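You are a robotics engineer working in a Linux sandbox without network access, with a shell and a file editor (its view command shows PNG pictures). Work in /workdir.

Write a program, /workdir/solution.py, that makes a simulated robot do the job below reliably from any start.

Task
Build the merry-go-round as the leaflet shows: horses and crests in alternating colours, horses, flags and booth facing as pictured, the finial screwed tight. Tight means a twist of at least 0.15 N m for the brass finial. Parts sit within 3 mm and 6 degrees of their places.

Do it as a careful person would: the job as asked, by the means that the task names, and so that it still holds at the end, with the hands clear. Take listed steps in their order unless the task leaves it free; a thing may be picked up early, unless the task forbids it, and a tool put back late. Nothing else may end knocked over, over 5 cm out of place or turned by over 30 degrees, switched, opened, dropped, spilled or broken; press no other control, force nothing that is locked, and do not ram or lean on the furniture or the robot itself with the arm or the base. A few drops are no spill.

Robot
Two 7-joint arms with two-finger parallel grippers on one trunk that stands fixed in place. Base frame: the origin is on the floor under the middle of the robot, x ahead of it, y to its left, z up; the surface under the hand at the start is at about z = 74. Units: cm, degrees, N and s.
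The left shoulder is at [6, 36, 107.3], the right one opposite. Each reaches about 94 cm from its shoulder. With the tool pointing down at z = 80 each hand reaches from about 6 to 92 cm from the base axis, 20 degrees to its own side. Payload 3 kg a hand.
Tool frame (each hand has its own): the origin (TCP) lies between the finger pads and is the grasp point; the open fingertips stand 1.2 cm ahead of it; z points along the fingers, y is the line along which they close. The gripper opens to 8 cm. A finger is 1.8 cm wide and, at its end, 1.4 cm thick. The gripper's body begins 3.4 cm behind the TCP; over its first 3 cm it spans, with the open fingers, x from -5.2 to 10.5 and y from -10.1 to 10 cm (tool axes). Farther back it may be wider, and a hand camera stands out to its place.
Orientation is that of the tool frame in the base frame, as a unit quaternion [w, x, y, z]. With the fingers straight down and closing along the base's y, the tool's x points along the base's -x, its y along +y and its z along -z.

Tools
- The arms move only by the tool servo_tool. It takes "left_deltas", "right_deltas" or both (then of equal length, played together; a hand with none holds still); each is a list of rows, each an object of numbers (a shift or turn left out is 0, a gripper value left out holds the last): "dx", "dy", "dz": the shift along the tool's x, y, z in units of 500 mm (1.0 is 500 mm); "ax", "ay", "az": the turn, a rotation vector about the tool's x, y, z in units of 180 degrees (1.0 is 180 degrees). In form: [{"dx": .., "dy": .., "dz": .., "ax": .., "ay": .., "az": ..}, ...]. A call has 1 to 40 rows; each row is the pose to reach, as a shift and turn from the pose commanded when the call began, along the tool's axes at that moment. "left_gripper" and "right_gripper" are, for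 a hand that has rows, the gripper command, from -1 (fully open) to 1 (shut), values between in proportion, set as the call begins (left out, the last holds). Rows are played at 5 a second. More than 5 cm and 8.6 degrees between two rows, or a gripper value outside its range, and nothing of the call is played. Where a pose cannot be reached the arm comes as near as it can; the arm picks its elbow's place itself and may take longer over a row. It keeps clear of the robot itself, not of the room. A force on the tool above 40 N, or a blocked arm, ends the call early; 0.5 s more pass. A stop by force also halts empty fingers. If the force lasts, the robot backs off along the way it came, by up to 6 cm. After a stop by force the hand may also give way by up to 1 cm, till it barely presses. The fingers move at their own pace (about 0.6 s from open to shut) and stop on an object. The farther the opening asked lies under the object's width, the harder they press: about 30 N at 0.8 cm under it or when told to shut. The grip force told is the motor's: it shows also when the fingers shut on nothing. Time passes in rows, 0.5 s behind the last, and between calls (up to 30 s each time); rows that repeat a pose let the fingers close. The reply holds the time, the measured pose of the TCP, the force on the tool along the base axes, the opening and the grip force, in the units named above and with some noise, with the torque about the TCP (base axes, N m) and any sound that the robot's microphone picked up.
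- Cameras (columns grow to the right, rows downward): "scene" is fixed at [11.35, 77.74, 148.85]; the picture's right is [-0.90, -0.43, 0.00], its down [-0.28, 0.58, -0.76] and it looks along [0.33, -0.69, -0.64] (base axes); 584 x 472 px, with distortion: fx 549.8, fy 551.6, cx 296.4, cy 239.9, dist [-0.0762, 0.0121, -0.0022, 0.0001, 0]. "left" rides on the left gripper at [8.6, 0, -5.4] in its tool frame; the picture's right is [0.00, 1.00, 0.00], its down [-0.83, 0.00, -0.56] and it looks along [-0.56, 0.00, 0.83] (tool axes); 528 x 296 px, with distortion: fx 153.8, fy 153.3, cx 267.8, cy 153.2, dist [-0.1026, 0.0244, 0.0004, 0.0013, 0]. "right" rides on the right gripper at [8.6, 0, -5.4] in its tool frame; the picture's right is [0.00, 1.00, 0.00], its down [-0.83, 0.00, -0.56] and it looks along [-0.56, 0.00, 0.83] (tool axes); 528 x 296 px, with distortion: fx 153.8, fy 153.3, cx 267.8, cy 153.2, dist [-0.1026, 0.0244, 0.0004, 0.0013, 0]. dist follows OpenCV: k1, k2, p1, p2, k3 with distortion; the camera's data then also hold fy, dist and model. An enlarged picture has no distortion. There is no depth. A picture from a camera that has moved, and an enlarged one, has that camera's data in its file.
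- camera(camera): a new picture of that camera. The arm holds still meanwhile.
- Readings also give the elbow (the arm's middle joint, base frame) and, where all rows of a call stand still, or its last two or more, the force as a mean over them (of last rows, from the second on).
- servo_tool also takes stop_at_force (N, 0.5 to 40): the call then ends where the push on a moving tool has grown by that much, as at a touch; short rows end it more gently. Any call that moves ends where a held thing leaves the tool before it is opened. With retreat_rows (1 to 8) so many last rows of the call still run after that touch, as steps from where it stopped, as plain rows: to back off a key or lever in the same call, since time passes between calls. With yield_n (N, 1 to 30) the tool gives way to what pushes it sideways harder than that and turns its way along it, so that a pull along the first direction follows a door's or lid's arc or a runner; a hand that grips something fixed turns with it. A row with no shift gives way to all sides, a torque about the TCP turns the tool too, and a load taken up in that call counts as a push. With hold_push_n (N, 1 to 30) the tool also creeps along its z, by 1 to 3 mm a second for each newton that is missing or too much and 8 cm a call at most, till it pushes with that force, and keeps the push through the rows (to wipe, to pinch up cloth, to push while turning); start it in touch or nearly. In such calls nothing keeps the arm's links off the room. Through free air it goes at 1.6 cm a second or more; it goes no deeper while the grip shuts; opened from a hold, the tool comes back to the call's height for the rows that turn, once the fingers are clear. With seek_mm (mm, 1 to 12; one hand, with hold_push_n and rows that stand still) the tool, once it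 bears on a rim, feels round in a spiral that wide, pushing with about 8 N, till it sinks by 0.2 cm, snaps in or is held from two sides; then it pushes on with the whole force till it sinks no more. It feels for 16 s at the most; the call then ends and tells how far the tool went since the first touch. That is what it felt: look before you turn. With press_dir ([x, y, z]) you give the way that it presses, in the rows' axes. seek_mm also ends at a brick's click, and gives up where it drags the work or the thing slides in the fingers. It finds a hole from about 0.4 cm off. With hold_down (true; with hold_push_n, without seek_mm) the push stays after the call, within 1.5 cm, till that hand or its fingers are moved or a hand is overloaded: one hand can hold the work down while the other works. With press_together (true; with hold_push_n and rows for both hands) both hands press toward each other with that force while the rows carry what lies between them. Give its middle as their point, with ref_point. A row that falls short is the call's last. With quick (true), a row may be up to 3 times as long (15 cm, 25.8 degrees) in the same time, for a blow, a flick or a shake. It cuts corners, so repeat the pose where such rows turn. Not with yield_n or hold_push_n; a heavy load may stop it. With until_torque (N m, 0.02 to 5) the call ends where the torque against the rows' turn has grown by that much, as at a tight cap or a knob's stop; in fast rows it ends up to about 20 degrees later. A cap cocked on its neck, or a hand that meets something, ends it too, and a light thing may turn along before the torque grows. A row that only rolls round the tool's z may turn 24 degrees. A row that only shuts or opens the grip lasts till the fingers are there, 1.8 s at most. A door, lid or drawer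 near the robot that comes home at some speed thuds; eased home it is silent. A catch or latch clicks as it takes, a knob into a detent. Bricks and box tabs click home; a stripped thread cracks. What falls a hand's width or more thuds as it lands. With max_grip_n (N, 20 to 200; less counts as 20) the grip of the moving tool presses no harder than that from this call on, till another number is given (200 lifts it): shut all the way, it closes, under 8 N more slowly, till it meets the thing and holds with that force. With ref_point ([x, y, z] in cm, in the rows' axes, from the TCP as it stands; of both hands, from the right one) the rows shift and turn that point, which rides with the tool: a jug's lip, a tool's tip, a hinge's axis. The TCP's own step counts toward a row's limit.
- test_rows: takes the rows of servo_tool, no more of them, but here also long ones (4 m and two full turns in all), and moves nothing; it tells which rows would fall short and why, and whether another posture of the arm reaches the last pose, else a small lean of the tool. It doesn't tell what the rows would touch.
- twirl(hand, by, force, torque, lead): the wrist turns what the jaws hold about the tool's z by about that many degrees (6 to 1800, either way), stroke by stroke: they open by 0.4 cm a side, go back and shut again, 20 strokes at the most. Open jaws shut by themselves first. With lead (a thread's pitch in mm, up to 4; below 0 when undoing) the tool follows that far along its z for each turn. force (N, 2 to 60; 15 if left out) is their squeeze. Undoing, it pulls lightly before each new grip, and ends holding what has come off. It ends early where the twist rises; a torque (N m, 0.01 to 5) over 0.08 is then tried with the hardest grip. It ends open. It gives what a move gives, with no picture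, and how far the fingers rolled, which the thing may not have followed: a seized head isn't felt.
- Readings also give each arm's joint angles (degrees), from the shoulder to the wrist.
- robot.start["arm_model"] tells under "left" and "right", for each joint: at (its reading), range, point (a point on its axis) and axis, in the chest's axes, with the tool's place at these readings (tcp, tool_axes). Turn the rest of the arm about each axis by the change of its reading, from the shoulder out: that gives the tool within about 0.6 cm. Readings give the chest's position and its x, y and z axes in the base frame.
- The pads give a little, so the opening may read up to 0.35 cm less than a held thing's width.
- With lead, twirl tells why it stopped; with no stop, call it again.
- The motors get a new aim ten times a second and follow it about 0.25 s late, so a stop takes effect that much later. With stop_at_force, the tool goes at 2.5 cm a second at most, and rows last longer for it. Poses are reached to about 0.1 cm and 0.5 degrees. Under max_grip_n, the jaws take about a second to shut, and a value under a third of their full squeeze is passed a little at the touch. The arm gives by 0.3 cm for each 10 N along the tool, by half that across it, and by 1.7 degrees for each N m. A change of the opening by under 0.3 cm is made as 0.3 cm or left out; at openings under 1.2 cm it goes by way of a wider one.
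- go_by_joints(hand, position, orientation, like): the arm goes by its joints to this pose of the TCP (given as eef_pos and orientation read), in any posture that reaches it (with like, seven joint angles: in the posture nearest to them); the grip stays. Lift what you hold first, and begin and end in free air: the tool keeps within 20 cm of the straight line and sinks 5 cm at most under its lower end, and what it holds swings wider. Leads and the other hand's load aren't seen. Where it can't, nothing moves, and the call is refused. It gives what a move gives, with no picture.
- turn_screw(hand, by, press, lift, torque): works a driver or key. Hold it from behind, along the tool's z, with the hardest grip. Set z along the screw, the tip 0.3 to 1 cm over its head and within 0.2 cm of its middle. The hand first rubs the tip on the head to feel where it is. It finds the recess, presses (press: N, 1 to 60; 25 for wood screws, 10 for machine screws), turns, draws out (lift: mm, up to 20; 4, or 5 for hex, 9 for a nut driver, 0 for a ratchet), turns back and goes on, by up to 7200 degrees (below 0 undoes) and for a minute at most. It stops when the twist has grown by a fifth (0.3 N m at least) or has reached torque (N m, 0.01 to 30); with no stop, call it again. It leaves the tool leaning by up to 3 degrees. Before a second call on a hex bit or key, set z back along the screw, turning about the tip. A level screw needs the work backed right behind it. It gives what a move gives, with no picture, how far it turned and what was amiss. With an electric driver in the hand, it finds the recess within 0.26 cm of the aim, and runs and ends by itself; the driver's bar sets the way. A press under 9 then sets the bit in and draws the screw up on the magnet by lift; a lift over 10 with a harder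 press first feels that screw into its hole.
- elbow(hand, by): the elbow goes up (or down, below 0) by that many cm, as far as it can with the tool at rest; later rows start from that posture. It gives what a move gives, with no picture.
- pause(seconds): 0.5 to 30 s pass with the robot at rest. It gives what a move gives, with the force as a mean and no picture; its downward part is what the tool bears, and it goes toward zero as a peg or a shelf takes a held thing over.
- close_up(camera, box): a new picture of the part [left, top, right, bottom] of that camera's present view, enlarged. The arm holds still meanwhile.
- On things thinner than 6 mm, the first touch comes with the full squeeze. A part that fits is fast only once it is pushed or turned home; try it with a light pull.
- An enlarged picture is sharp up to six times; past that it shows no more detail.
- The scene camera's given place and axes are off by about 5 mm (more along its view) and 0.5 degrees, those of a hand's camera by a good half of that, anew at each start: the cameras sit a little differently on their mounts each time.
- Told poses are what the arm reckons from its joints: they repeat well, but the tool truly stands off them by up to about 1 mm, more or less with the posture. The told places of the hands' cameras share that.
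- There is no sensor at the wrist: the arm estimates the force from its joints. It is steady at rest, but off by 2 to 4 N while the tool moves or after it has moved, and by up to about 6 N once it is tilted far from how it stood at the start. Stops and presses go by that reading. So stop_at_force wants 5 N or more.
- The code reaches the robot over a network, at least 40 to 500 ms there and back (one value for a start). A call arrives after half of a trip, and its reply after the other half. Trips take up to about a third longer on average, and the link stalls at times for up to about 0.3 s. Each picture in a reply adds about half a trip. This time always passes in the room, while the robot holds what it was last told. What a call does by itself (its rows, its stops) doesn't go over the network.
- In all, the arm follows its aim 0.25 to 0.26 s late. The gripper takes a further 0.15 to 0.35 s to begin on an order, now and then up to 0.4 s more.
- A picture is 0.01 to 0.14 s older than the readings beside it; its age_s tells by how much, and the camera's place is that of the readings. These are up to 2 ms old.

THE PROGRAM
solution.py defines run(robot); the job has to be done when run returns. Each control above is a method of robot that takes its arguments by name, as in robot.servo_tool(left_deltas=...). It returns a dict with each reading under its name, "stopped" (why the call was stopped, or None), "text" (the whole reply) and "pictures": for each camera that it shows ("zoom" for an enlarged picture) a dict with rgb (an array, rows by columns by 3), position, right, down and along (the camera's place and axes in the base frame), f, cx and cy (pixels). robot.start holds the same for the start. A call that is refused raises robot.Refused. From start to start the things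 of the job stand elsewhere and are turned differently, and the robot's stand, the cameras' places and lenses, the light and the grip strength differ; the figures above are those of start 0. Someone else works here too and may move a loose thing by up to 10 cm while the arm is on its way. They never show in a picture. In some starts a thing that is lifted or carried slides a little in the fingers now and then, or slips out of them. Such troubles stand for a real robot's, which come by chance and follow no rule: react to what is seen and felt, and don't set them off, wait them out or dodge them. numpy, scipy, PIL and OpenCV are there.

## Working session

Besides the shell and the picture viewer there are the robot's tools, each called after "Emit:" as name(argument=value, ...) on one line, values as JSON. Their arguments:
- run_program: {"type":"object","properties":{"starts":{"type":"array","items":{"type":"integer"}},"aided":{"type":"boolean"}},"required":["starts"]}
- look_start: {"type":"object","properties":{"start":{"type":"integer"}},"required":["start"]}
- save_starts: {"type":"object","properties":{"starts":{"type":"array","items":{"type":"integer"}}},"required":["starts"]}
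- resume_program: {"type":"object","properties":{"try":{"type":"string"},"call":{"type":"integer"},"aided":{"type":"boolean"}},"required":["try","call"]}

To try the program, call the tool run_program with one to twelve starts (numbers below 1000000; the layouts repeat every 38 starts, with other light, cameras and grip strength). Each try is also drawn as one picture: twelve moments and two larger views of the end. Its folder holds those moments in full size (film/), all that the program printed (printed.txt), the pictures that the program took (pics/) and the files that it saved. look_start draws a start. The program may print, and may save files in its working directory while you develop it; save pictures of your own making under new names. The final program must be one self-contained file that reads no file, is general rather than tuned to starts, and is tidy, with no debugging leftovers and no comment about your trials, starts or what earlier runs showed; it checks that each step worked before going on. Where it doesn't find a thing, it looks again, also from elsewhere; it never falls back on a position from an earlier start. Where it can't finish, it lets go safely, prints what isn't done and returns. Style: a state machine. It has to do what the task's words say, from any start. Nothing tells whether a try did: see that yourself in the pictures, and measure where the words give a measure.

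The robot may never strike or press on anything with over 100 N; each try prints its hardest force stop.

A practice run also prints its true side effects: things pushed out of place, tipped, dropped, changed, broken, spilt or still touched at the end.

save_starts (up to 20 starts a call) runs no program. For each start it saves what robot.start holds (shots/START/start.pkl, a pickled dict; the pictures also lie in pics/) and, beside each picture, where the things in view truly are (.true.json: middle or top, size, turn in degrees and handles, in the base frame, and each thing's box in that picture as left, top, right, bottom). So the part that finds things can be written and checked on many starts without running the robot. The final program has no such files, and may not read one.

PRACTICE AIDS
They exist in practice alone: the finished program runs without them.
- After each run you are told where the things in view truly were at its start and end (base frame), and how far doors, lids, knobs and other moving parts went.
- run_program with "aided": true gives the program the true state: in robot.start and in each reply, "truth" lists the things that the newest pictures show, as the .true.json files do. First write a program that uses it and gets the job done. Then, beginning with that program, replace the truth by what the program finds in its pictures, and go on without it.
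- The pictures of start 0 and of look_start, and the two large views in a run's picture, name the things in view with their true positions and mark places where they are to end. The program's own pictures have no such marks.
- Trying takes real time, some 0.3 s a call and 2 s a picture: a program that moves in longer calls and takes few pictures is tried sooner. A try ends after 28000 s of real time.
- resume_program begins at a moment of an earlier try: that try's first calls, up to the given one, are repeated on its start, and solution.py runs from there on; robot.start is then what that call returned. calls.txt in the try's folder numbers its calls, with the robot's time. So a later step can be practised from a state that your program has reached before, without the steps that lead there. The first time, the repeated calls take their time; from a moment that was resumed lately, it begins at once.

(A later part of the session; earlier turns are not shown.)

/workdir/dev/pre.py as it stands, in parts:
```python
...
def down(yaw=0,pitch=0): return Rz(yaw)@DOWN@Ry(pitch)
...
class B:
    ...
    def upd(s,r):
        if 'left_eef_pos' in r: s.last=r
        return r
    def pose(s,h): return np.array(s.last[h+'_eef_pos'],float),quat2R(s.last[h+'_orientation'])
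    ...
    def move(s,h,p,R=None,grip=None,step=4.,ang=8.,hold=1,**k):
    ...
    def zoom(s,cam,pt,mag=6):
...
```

View /workdir/pics/a.png

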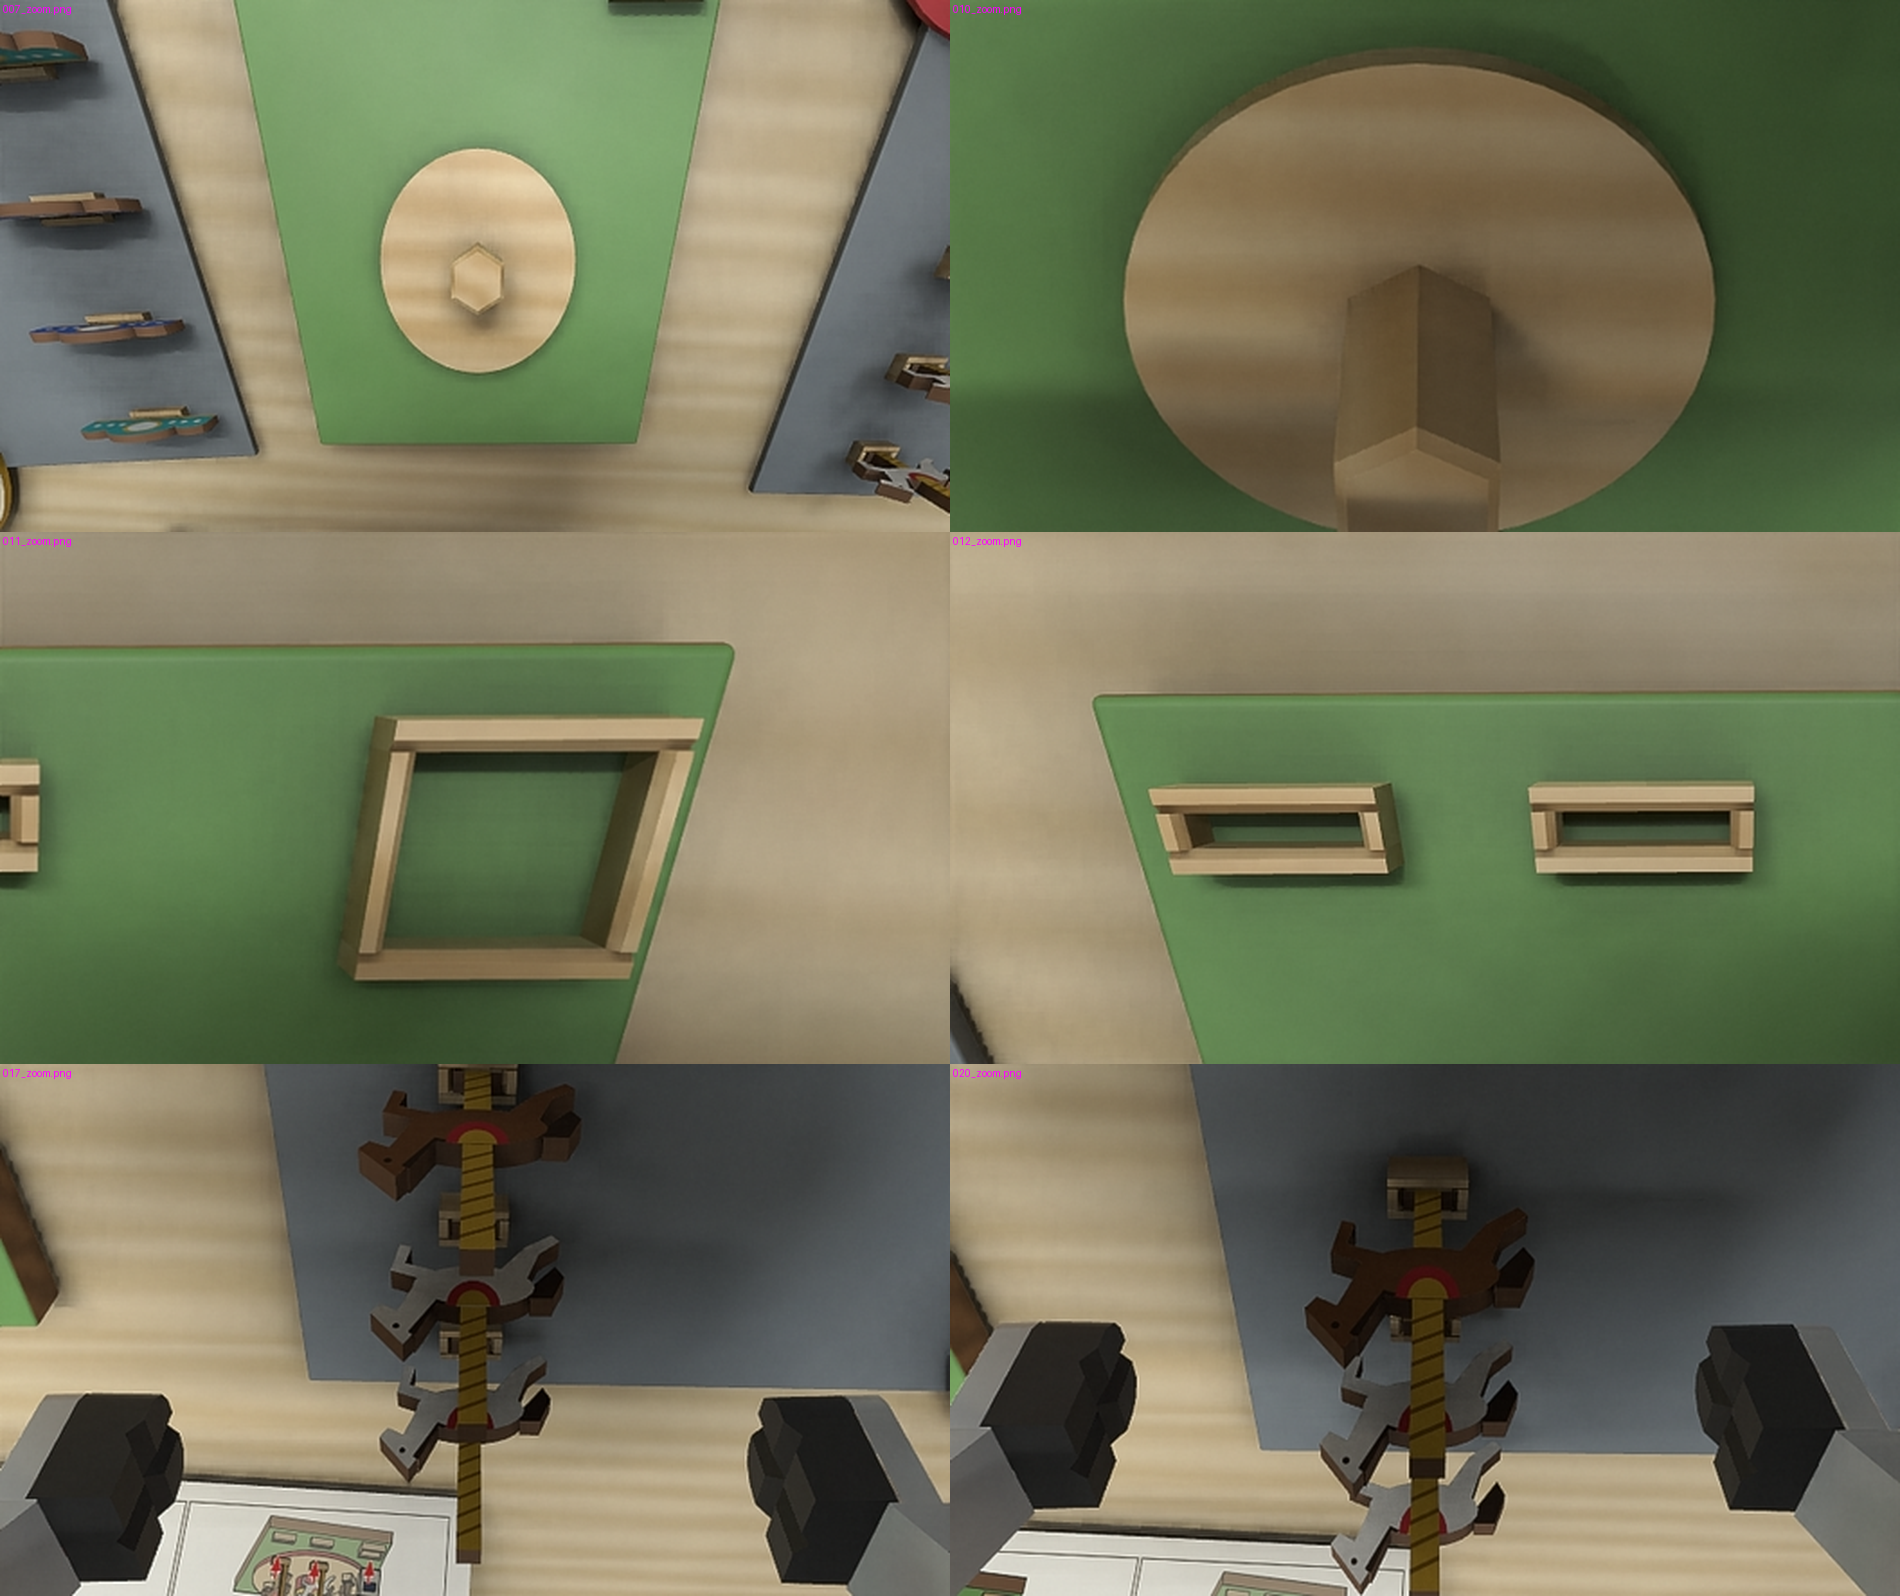

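View /workdir/pics/b.png

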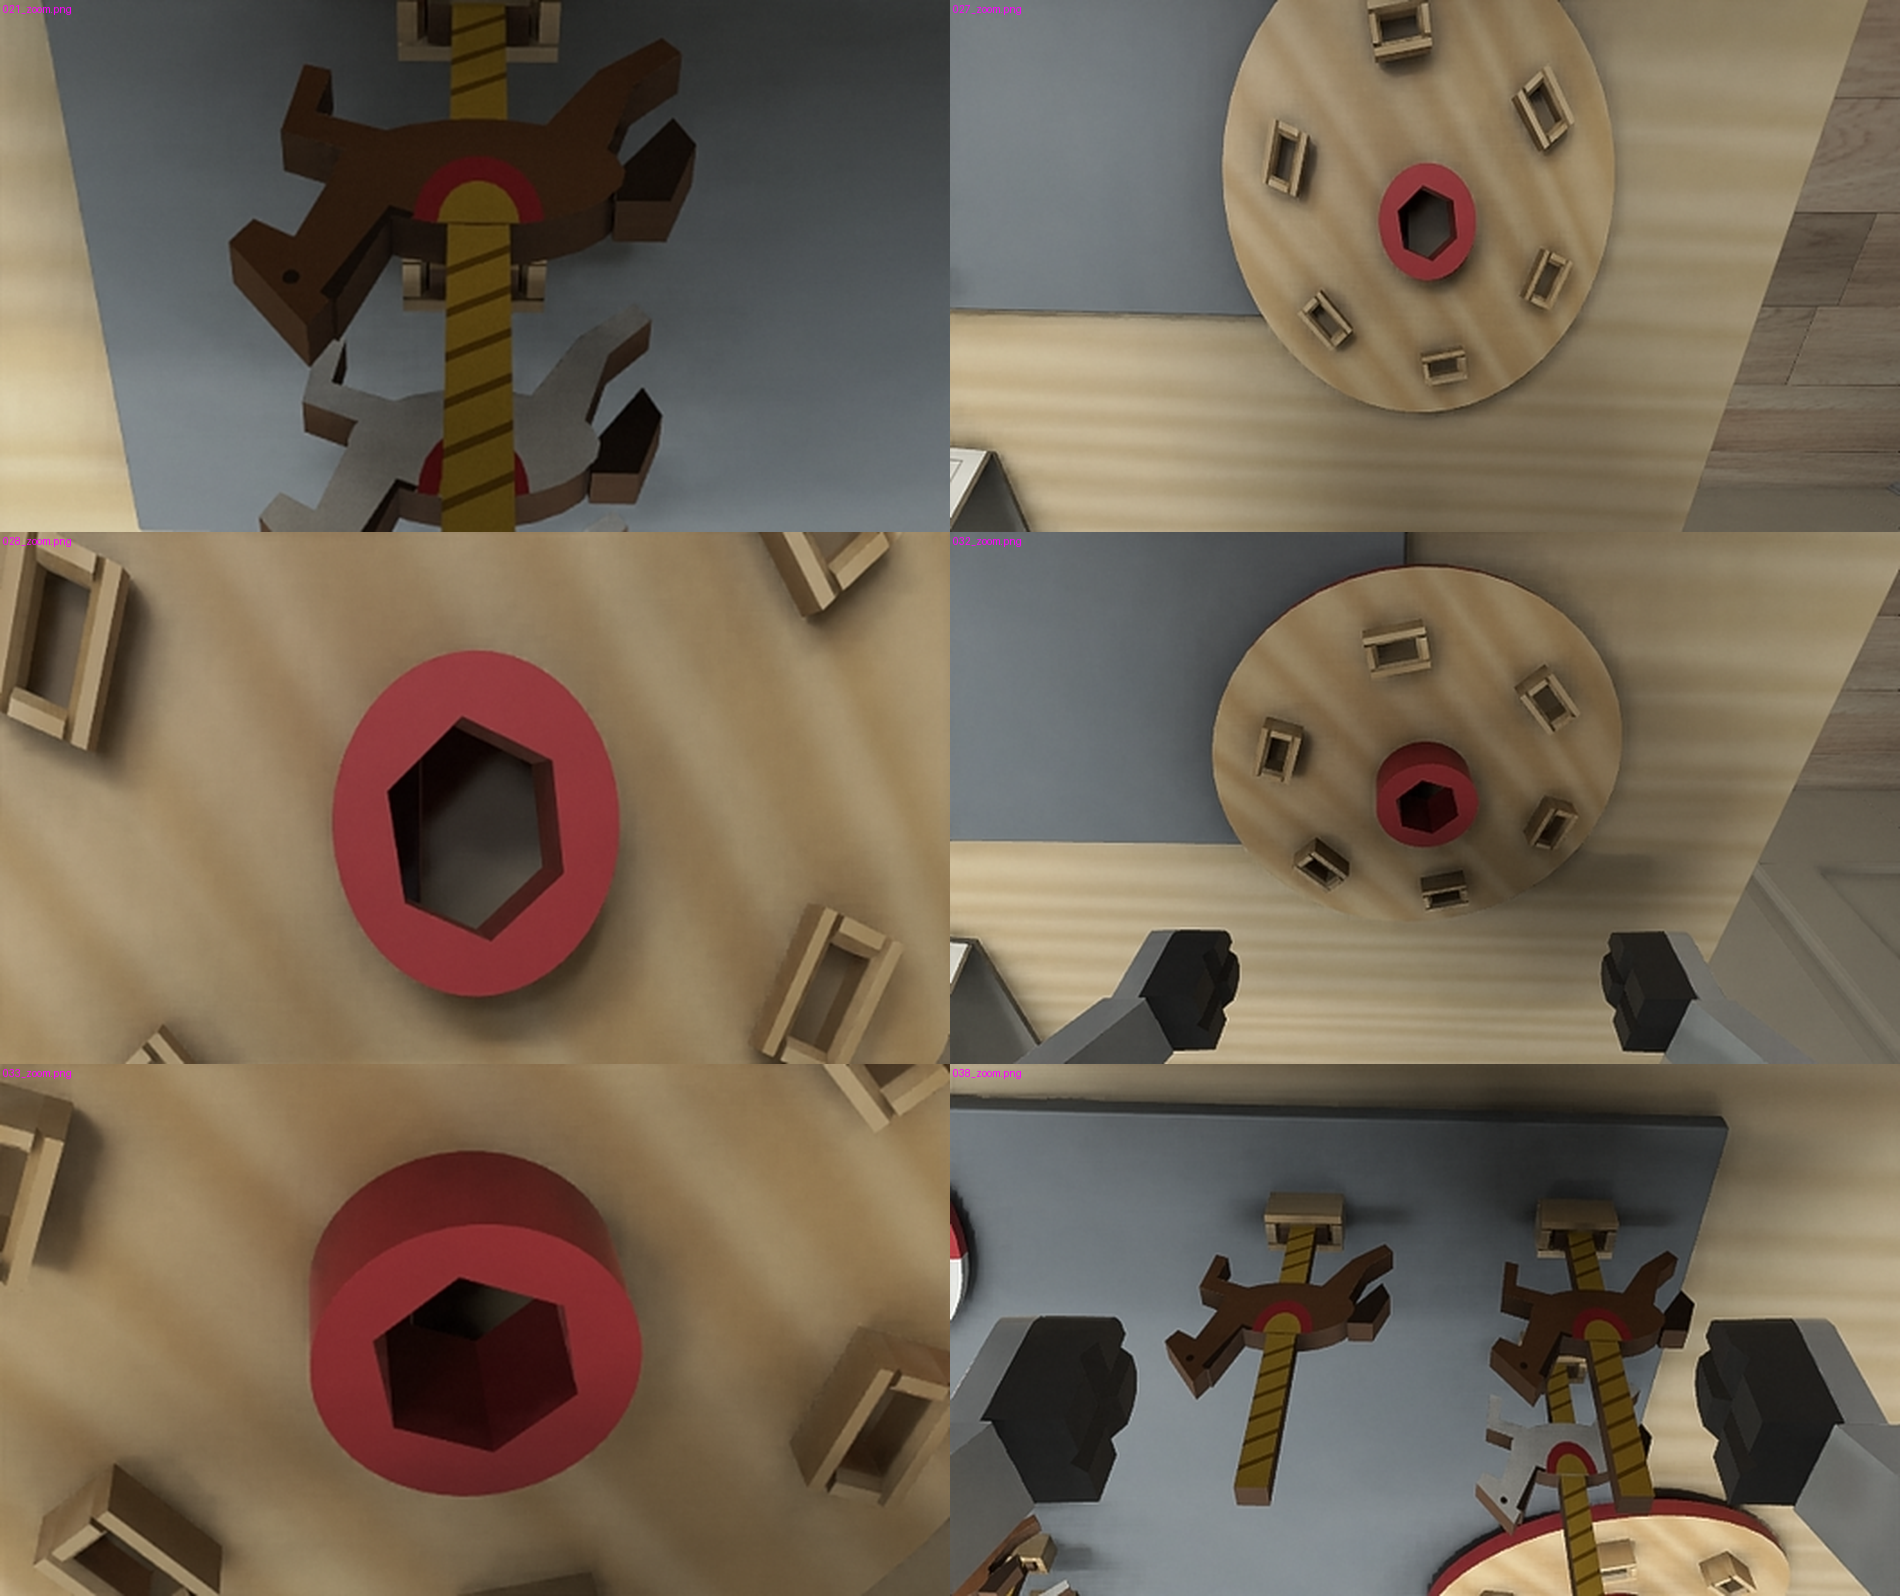

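View /workdir/pics/c.png

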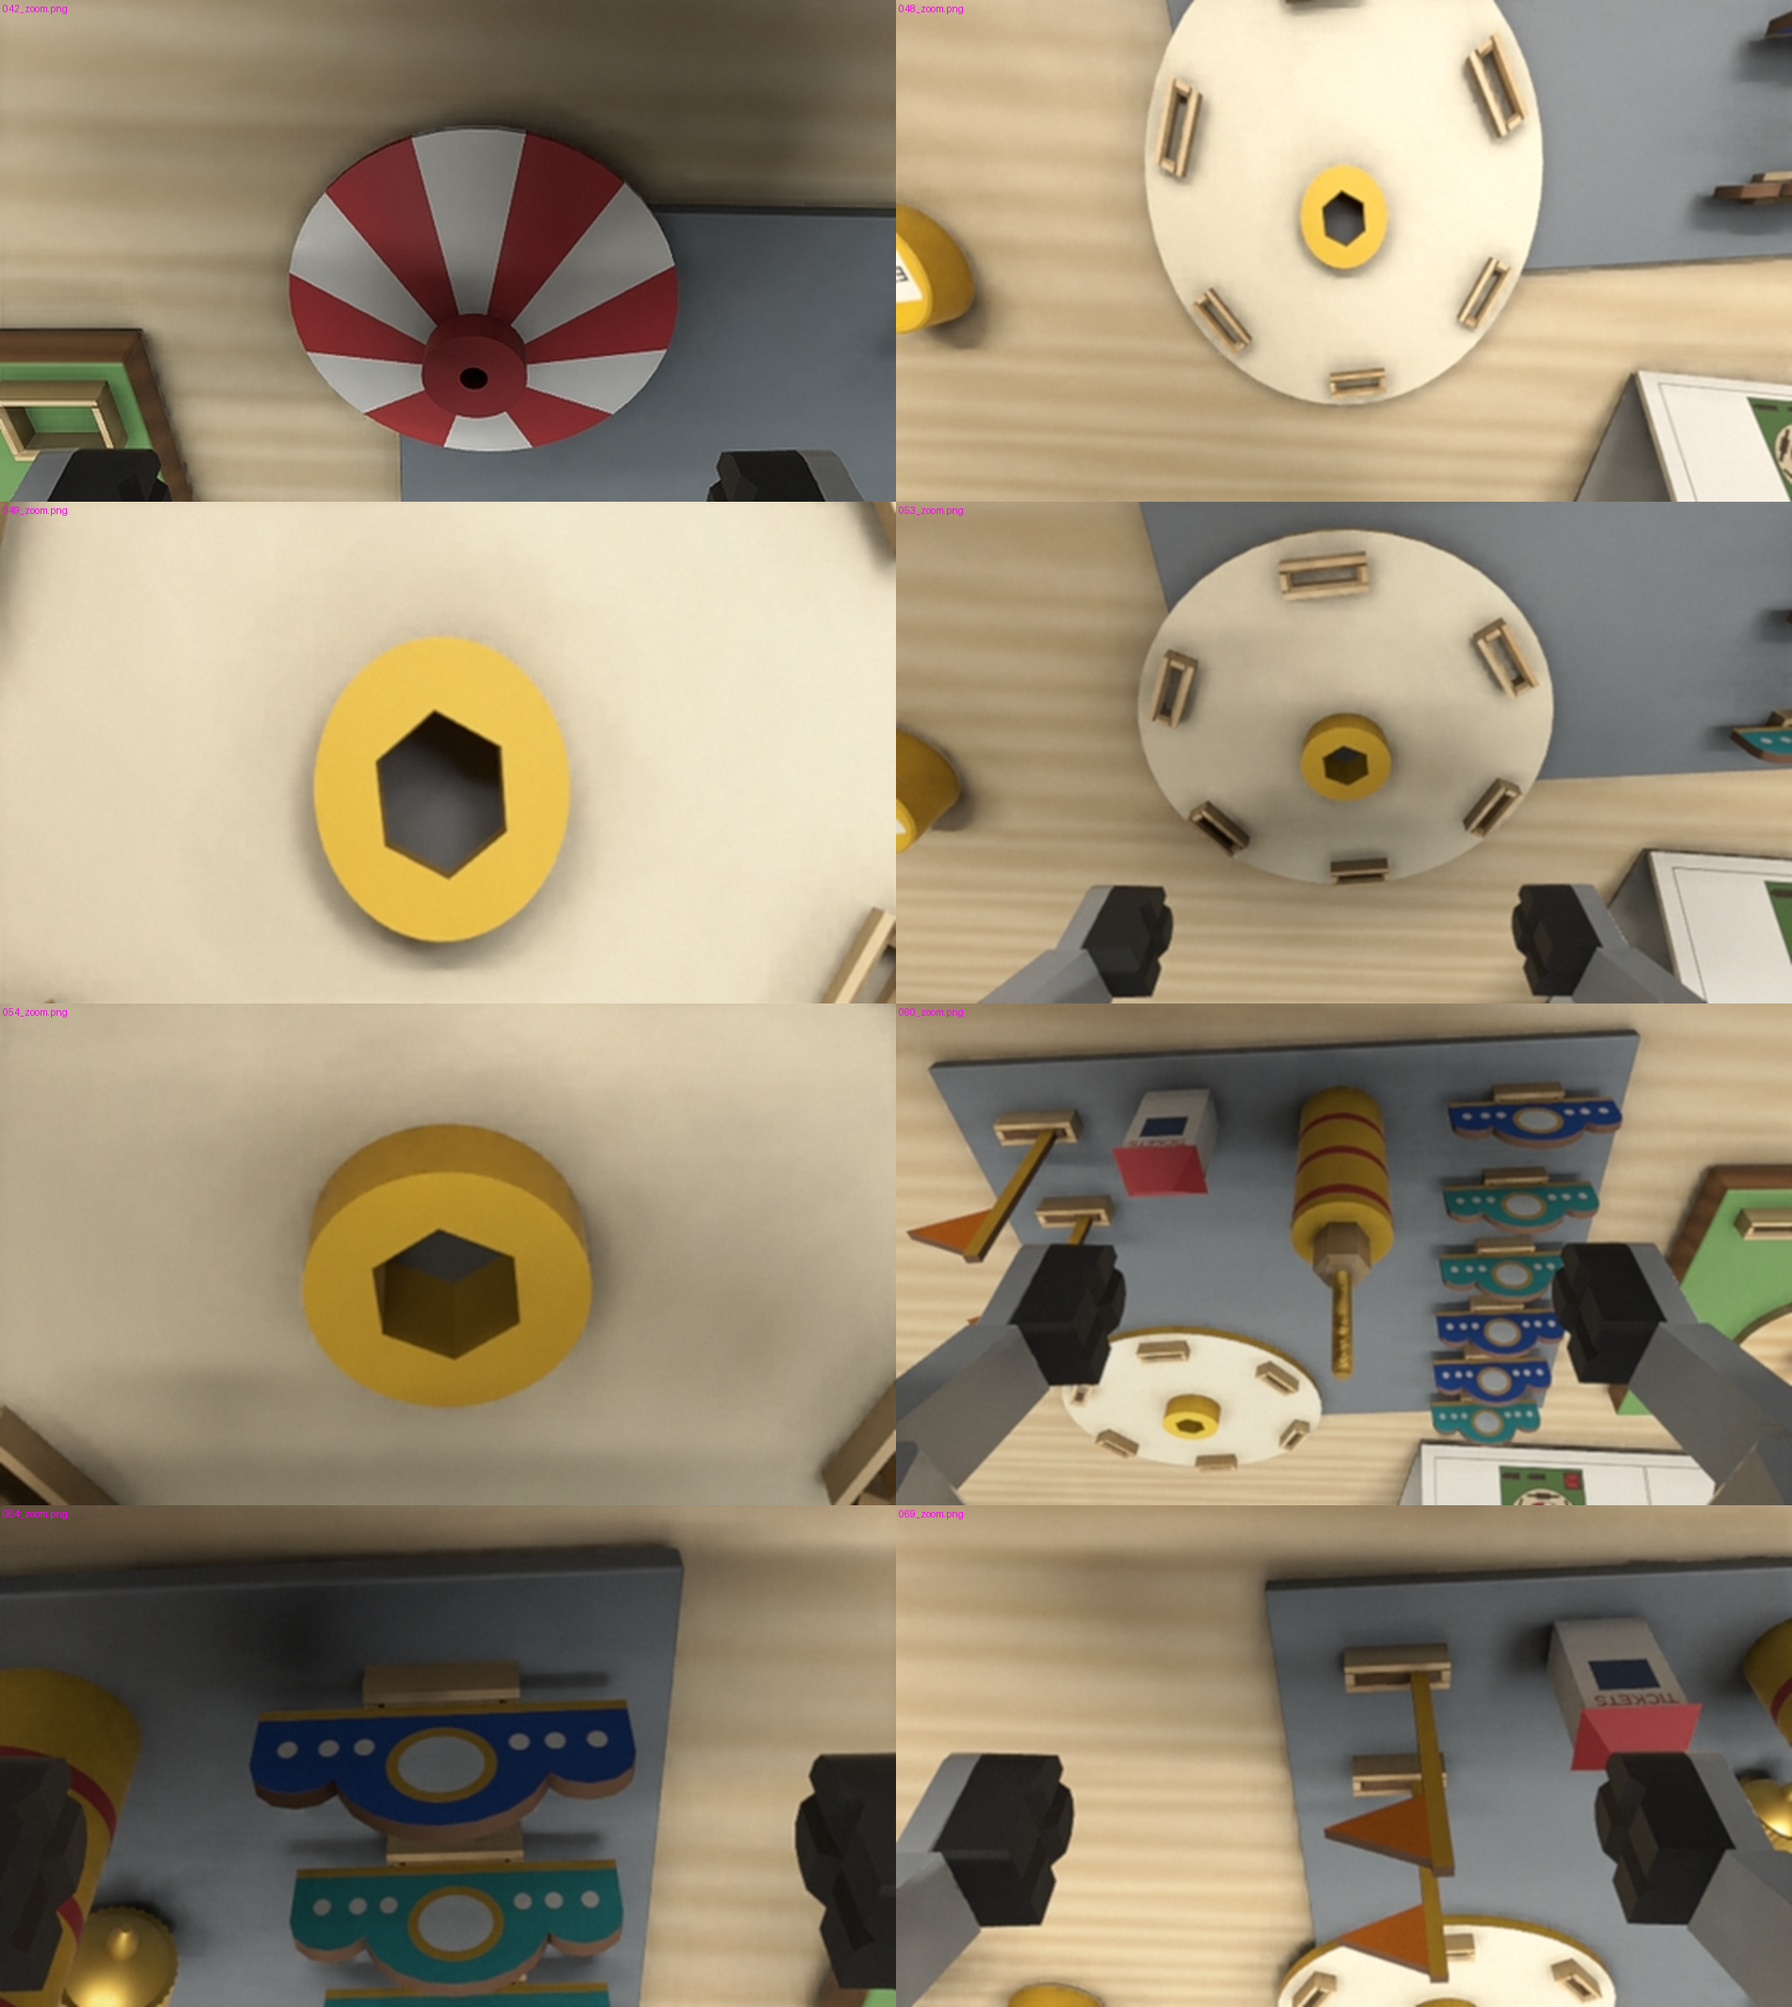

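```bash
cd /workdir; cat > dev/e3.py <<'E'
def run(robot):
    b=B(robot)
    b.move('right',[55,-35,104],down())
    b.move('left',[55,1.7,95],down(),grip=0)
    b.move('left',[54.8,1.7,84],down())
    b.zoom('left',[55,1.7,77],3)
    # precision test
    cmd=np.zeros(3)
    for d in [(0.05,0,0),(0.05,0,0),(0.05,0,0),(0.05,0,0),(-0.05,0,0),(-0.05,0,0),(-0.05,0,0),(-0.05,0,0),(0,0.03,0),(0,0.03,0),(0,0.03,0),(0,-0.03,0),(0,-0.03,0),(0,-0.03,0),(0,0,0),(0,0,0),(0,0,1),(0,0,-1),(0,0,1),(0,0,-1),(1,0,0),(-1,0,0),(0,1,0),(0,-1,0)]:
        cmd+=d
        r=b.upd(robot.servo_tool(left_deltas=[dict(dx=d[0]/50,dy=d[1]/50,dz=d[2]/50)]*1))
        r2=b.upd(robot.pause(seconds=0.5))
        print(np.round(cmd,2),r['left_eef_pos'],r2['left_eef_pos'],r['left_orientation'],r['left_force'],r2['left_force'],r2['clock'])
    b.move('left',[56.3,1.7,84],down())
    b.move('left',[56.3,1.7,78.8],down(),step=1,stop_at_force=8)
    b.move('left',b.pose('left')[0],grip=1,hold=6)
    print(b.last['text'])
    b.zoom('left',[55,1.7,77],2)
    b.move('left',b.pose('left')[0],down(40),ang=4)
    print(b.last['text'])
    b.zoom('left',[55,1.7,77],2)
    b.move('left',b.pose('left')[0]+[0,0,1],down(40),step=0.3,hold=5)
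    print(b.last['text'])
    robot.camera(camera='scene')
    b.move('left',b.pose('left')[0]-[0,0,1],down(40),step=0.3,hold=5)
    b.move('left',b.pose('left')[0],grip=0,hold=6)
    b.move('left',b.pose('left')[0]+[0,0,15],down())
    robot.camera(camera='left')
E
cat dev/pre.py dev/e3.py > solution.py
python3 - <<'E'
import json,numpy as np
def bp(f,u,v,z):
    c=json.load(open(f)); d=np.array(c['along'])+np.array(c['right'])*(u-c['cx'])/c['f']+np.array(c['down'])*(v-c['cy'])/c['f']
    p=np.array(c['position']); return p+d*(z-p[2])/d[2]
import glob
f=sorted(glob.glob('runs/005_start3/pics/*zoom.json'))[0]
print(f,open(f).read())
print(bp(f,477/1.8,279/1.8,79.8), bp(f,321/1.8,443/1.8,75.5), bp(f,637/1.8,443/1.8,75.5))
E
```

```text
runs/005_start3/pics/007_zoom.json {"position": [54.83, 1.61, 100.18], "right": [-0.001, 1.0, -0.0013], "down": [0.8277, 0.0016, 0.5612], "along": [0.5612, -0.0005, -0.8277], "f": 271.5, "cx": 265.2, "cy": 305.4, "age_s": 0.031}
[56.66806936  1.57199972 79.8       ] [64.72372791 -6.72549045 75.5       ] [64.6981934  10.06825684 75.5       ]
```

```bash
cd /workdir; sed -i 's/56.3,1.7/56.6,1.7/g' dev/e3.py; cat dev/pre.py dev/e3.py > solution.py
```

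```text
(no output)
```

Emit:
run_program(starts=[3])

```text
start 3: the program ran to its end; ended at 77 s after 64 calls; force stops 0; side effects: none; picture: runs/006_start3/film.png
truly, at the start (base frame, cm): fairground plinth middle [55.0, 1.7, 76.9], turned -90.0 degrees; round platform middle [65.2, 46.7, 75.8], turned -141.0 degrees; carousel horse middle [48.9, 42.8, 78.6], turned -91.0 degrees; carousel horse middle [43.6, 35.9, 78.6], turned -91.0 degrees; carousel horse middle [65.6, 23.5, 78.6], turned -91.0 degrees; carousel horse middle [43.7, 42.9, 78.6], turned -91.0 degrees; carousel horse middle [61.0, 23.5, 78.6], turned -91.0 degrees; carousel horse middle [56.4, 23.6, 78.6], turned -91.0 degrees; centre column middle [42.0, -23.8, 80.3], turned -121.0 degrees; upper deck middle [64.7, -33.1, 75.5], turned 36.0 degrees; painted crest middle [40.7, -16.3, 76.3], turned -87.0 degrees; painted crest middle [45.3, -16.1, 76.3], turned -87.0 degrees; painted crest middle [54.5, -15.6, 76.3], turned -87.0 degrees; painted crest middle [49.9, -15.8, 76.3], turned -87.0 degrees; painted crest middle [59.1, -15.3, 76.3], turned -87.0 degrees; painted crest middle [63.7, -15.1, 76.3], turned -87.0 degrees
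truly, at the end (base frame, cm): fairground plinth middle [55.5, 0.6, 77.2], turned -50.0 degrees; round platform middle [65.2, 46.7, 75.8], turned -141.0 degrees; carousel horse middle [48.9, 42.8, 78.6], turned -91.0 degrees; carousel horse middle [43.6, 35.9, 78.6], turned -91.0 degrees; carousel horse middle [65.6, 23.5, 78.6], turned -91.0 degrees; carousel horse middle [43.7, 42.9, 78.6], turned -91.0 degrees; carousel horse middle [61.0, 23.5, 78.6], turned -91.0 degrees; carousel horse middle [56.4, 23.6, 78.6], turned -91.0 degrees; centre column middle [42.2, -24.2, 80.3], turned -122.0 degrees; upper deck middle [64.9, -33.8, 75.5], turned 35.0 degrees; painted crest middle [41.0, -16.8, 76.3], turned -88.0 degrees; painted crest middle [45.6, -16.6, 76.3], turned -88.0 degrees; painted crest middle [54.8, -16.2, 76.3], turned -88.0 degrees; painted crest middle [50.2, -16.4, 76.3], turned -88.0 degrees; painted crest middle [59.4, -16.0, 76.3], turned -88.0 degrees; painted crest middle [64.0, -15.8, 76.3], turned -88.0 degrees
139.7]
left joints allow a turn about the tool's z of: [280.0, -120.0]
chest position: [0.01, 0.02, 107.31]
chest axes: [[1.0, 0.0, 0.0], [0.0, 1.0, 0.0], [0.0, 0.0, 1.0]]
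move left [56.64  1.65 78.73] -> [56.6   1.69 78.76] aerr 0.50 None F [-1.5, 0.5, 0.0] gap 2.0 t 66.2 J [32.6, 36.2, 1.6, 112.4, -1.8, 31.5, 74.8] []
clock: 66.2
left_eef_pos: [56.6, 1.69, 78.76]
left_orientation: [0.0, -0.338, 0.941, 0.001]
left_force: [-1.5, 0.5, 0.0]
left_torque: [0.33, -0.2, -0.23]
left_finger_gap: 2.0
left_grip_force: 43.9
left_joint angles: [32.6, 36.2, 1.6, 112.4, -1.8, 31.5, 74.8]
left_elbow: [27.2, 22.2, 127.9]
right_eef_pos: [55.0, -35.04, 104.03]
right_orientation: [0.0, 0.0, 1.0, 0.0]
right_force: [0.4, -0.8, -0.9]
right_torque: [0.2, 0.17, -0.07]
right_finger_gap: 8.0
right_grip_force: 0.1
right_joint angles: [1.6, -7.7, -0.4, 132.3, -0.1, 55.4, 1.1]
right_elbow: [9.91, -36.01, 139.7]
left joints allow a turn about the tool's z of: [320.0, -80.0]
chest position: [0.01, 0.03, 107.31]
chest axes: [[1.0, 0.0, 0.0], [0.0, 1.0, -0.0001], [0.0, 0.0001, 1.0]]
move left [56.6   1.69 79.76] -> [56.67  1.66 79.63] aerr 0.27 None F [-0.6, -0.8, -5.2] gap 2.0 t 69.0 J [32.6, 35.1, 1.5, 112.6, -1.5, 32.3, 75.3] []
clock: 69.0
left_eef_pos: [56.67, 1.66, 79.63]
left_orientation: [-0.001, -0.344, 0.939, 0.0]
left_force: [-0.6, -0.8, -5.2]
left_mean force: [-0.56, -0.48, -5.16]
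left_torque: [0.16, -0.08, 0.0]
left_finger_gap: 2.0
left_grip_force: 44.2
left_joint angles: [32.6, 35.1, 1.5, 112.6, -1.5, 32.3, 75.3]
left_elbow: [26.9, 22.41, 128.4]
right_eef_pos: [55.01, -35.04, 104.03]
right_orientation: [0.0, 0.0, 1.0, 0.0]
right_force: [0.5, -0.8, -0.9]
right_mean force: [0.46, -0.79, -0.85]
right_torque: [0.2, 0.16, -0.07]
right_finger_gap: 8.0
right_grip_force: 0.1
right_joint angles: [1.6, -7.7, -0.4, 132.3, -0.1, 55.4, 1.1]
right_elbow: [9.91, -36.01, 139.7]
left joints allow a turn about the tool's z of: [320.0, -80.0]
chest position: [0.02, 0.02, 107.31]
chest axes: [[1.0, 0.0, -0.0001], [0.0, 1.0, 0.0], [0.0001, 0.0, 1.0]]
move left [56.67  1.66 78.63] -> [56.71  1.66 79.  ] aerr 0.92 None F [1.4, -0.3, 4.2] gap 2.0 t 71.8 J [31.8, 35.9, 2.2, 112.6, -0.8, 31.1, 74.3] []
move left [56.71  1.66 79.  ] -> [56.61  1.66 78.81] aerr 0.77 None F [3.0, -1.9, 1.0] gap 3.98 t 74.3 J [32.6, 36.1, 1.6, 112.7, -1.5, 30.8, 75.1] []
move left [56.61  1.66 93.81] -> [56.77  1.59 93.81] aerr 0.50 None F [0.0, -0.6, 1.3] gap 3.98 t 76.2 J [24.7, 20.4, 10.0, 111.9, -4.4, 48.5, 37.3] []
```

```bash
cd /workdir; grep -v -e '^right' -e '^chest' runs/006_start3/printed.txt | head -45 | cut -c1-200
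```

```text
move right [ 55 -35 104] -> [ 55.02 -35.05 104.02] aerr 0.11 None F [0.1, 1.1, -0.9] gap 8.0 t 1.4 J [1.5, -7.7, -0.5, 132.3, 0.0, 55.4, 1.1] []
move left [55.   1.7 95. ] -> [54.99  1.7  94.96] aerr 0.11 None F [1.5, -1.3, -0.1] gap 4.0 t 3.5 J [22.0, 17.1, 13.7, 115.3, -5.4, 48.2, 38.7] []
move left [54.8  1.7 84. ] -> [54.83  1.68 84.04] aerr 0.00 None F [1.6, -2.1, 0.9] gap 4.0 t 5.0 J [23.7, 28.4, 11.4, 116.9, -9.3, 35.6, 41.4] []
[0.05 0.   0.  ] [54.84, 1.69, 84.06] [54.84, 1.69, 84.05] [0.0, 0.0, 1.0, 0.0] [1.5, -2.1, 0.9] [1.5, -2.1, 0.9] 7.4
[0.1 0.  0. ] [54.72, 1.67, 84.06] [54.73, 1.67, 84.04] [0.0, -0.001, 1.0, 0.0] [0.4, -2.4, -2.1] [0.6, -2.3, -2.1] 9.5
[0.15 0.   0.  ] [54.73, 1.67, 84.05] [54.73, 1.67, 84.05] [0.0, -0.001, 1.0, 0.0] [0.4, -2.3, -2.0] [0.4, -2.3, -2.2] 11.6
[0.2 0.  0. ] [54.62, 1.63, 84.07] [54.63, 1.64, 84.07] [0.0, -0.001, 1.0, 0.0] [0.0, -2.9, -2.8] [0.0, -3.0, -2.8] 13.7
[0.15 0.   0.  ] [54.63, 1.64, 84.07] [54.63, 1.64, 84.07] [0.0, -0.001, 1.0, 0.0] [0.1, -3.0, -2.7] [-0.1, -3.0, -2.8] 15.7
[0.1 0.  0. ] [54.75, 1.68, 84.05] [54.75, 1.67, 84.06] [0.0, -0.001, 1.0, 0.0] [0.1, -1.3, 0.0] [0.0, -1.4, -0.1] 18.0
[0.05 0.   0.  ] [54.75, 1.67, 84.06] [54.75, 1.67, 84.06] [0.0, -0.001, 1.0, 0.0] [0.2, -1.4, 0.0] [0.2, -1.3, 0.1] 20.3
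[0. 0. 0.] [54.82, 1.68, 84.05] [54.82, 1.68, 84.06] [0.0, -0.001, 1.0, 0.0] [0.7, -1.0, -1.0] [0.7, -0.9, -1.1] 22.4
[0.   0.03 0.  ] [54.82, 1.68, 84.06] [54.82, 1.68, 84.06] [0.0, -0.001, 1.0, 0.0] [0.6, -1.0, -1.0] [0.7, -1.0, -0.9] 24.4
[0.   0.06 0.  ] [54.84, 1.78, 84.05] [54.83, 1.78, 84.05] [0.0, -0.001, 1.0, 0.0] [0.4, -0.7, -3.0] [0.4, -0.5, -3.1] 26.5
[0.   0.09 0.  ] [54.83, 1.78, 84.05] [54.83, 1.78, 84.05] [0.0, -0.001, 1.0, 0.0] [0.4, -0.6, -3.1] [0.2, -0.5, -3.0] 28.6
[0.   0.06 0.  ] [54.83, 1.78, 84.05] [54.83, 1.78, 84.05] [0.0, -0.001, 1.0, 0.0] [0.3, -0.6, -3.1] [0.3, -0.6, -3.2] 30.7
[0.   0.03 0.  ] [54.84, 1.68, 84.05] [54.85, 1.68, 84.06] [0.0, -0.001, 1.0, 0.0] [2.5, -1.6, -2.8] [2.6, -1.8, -2.9] 32.8
[0. 0. 0.] [54.85, 1.68, 84.06] [54.85, 1.68, 84.06] [0.0, -0.001, 1.0, 0.0] [2.6, -1.7, -2.9] [2.5, -1.8, -2.7] 34.9
[0. 0. 0.] [54.85, 1.68, 84.06] [54.85, 1.68, 84.06] [0.0, -0.001, 1.0, 0.0] [2.6, -1.7, -2.9] [2.6, -1.7, -2.8] 37.0
[0. 0. 0.] [54.85, 1.68, 84.06] [54.85, 1.68, 84.06] [0.0, -0.001, 1.0, 0.0] [2.6, -1.7, -2.9] [2.7, -1.8, -2.9] 39.1
[0. 0. 1.] [54.85, 1.67, 83.02] [54.85, 1.69, 83.03] [0.0, -0.001, 1.0, 0.0] [2.8, -1.7, 0.1] [2.8, -1.7, 0.2] 41.2
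[0. 0. 0.] [54.81, 1.71, 84.03] [54.8, 1.7, 84.02] [0.0, 0.0, 1.0, 0.0] [2.0, -1.8, 0.0] [1.9, -1.8, 0.0] 43.3
[0. 0. 1.] [54.77, 1.69, 83.05] [54.78, 1.7, 83.06] [0.0, -0.001, 1.0, 0.0] [-0.4, -2.3, -2.4] [-0.4, -2.5, -2.4] 45.4
[0. 0. 0.] [54.86, 1.74, 84.06] [54.86, 1.73, 84.04] [0.0, 0.0, 1.0, 0.0] [1.0, -2.9, -2.0] [1.0, -3.1, -1.9] 47.5
[1. 0. 0.] [53.85, 1.72, 84.0] [53.83, 1.7, 84.01] [0.0, -0.001, 1.0, 0.0] [1.3, -1.5, -1.7] [1.1, -1.7, -2.0] 49.6
[0. 0. 0.] [54.8, 1.69, 84.0] [54.8, 1.69, 84.01] [-0.001, 0.0, 1.0, 0.0] [0.7, -2.6, -0.8] [0.8, -2.6, -0.9] 51.7
[0. 1. 0.] [54.78, 2.68, 84.03] [54.78, 2.65, 84.03] [0.0, -0.001, 1.0, 0.0] [0.8, -1.5, -2.1] [0.9, -1.6, -2.2] 53.8
[0. 0. 0.] [54.82, 1.62, 84.05] [54.83, 1.65, 84.06] [0.0, -0.001, 1.0, 0.0] [1.3, -1.8, -0.4] [1.2, -1.6, -0.3] 55.9
move left [56.6  1.7 84. ] -> [56.57  1.78 84.  ] aerr 0.11 None F [2.0, -3.5, -0.8] gap 4.0 t 57.0 J [23.3, 30.2, 10.9, 113.7, -9.1, 36.9, 40.2] []
move left [56.6  1.7 78.8] -> [56.65  1.65 78.72] aerr 0.11 None F [1.1, -2.3, 0.4] gap 4.0 t 60.1 J [24.6, 36.8, 9.4, 112.1, -10.6, 31.9, 41.2] []
move left [56.65  1.65 78.72] -> [56.64  1.65 78.73] aerr 0.16 None F [-1.3, -1.0, 2.8] gap 2.0 t 62.8 J [24.6, 36.7, 9.3, 112.2, -10.7, 31.8, 41.3] []
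clock: 62.8
left_eef_pos: [56.64, 1.65, 78.73]
left_orientation: [0.001, 0.0, 1.0, 0.0]
left_force: [-1.3, -1.0, 2.8]
left_mean force: [0.42, -1.35, 0.78]
left_torque: [0.01, 0.38, -0.13]
left_finger_gap: 2.0
left_grip_force: 44.2
left_joint angles: [24.6, 36.7, 9.3, 112.2, -10.7, 31.8, 41.3]
left_elbow: [28.58, 24.19, 127.81]
left joints allow a turn about the tool's z of: [280.0, -120.0]
move left [56.64  1.65 78.73] -> [56.6   1.69 78.76] aerr 0.50 None F [-1.5, 0.5, 0.0] gap 2.0 t 66.2 J [32.6, 36.2, 1.6, 112.4, -1.8, 31.5, 74.8] []
clock: 66.2
left_eef_pos: [56.6, 1.69, 78.76]
left_orientation: [0.0, -0.338, 0.941, 0.001]
```

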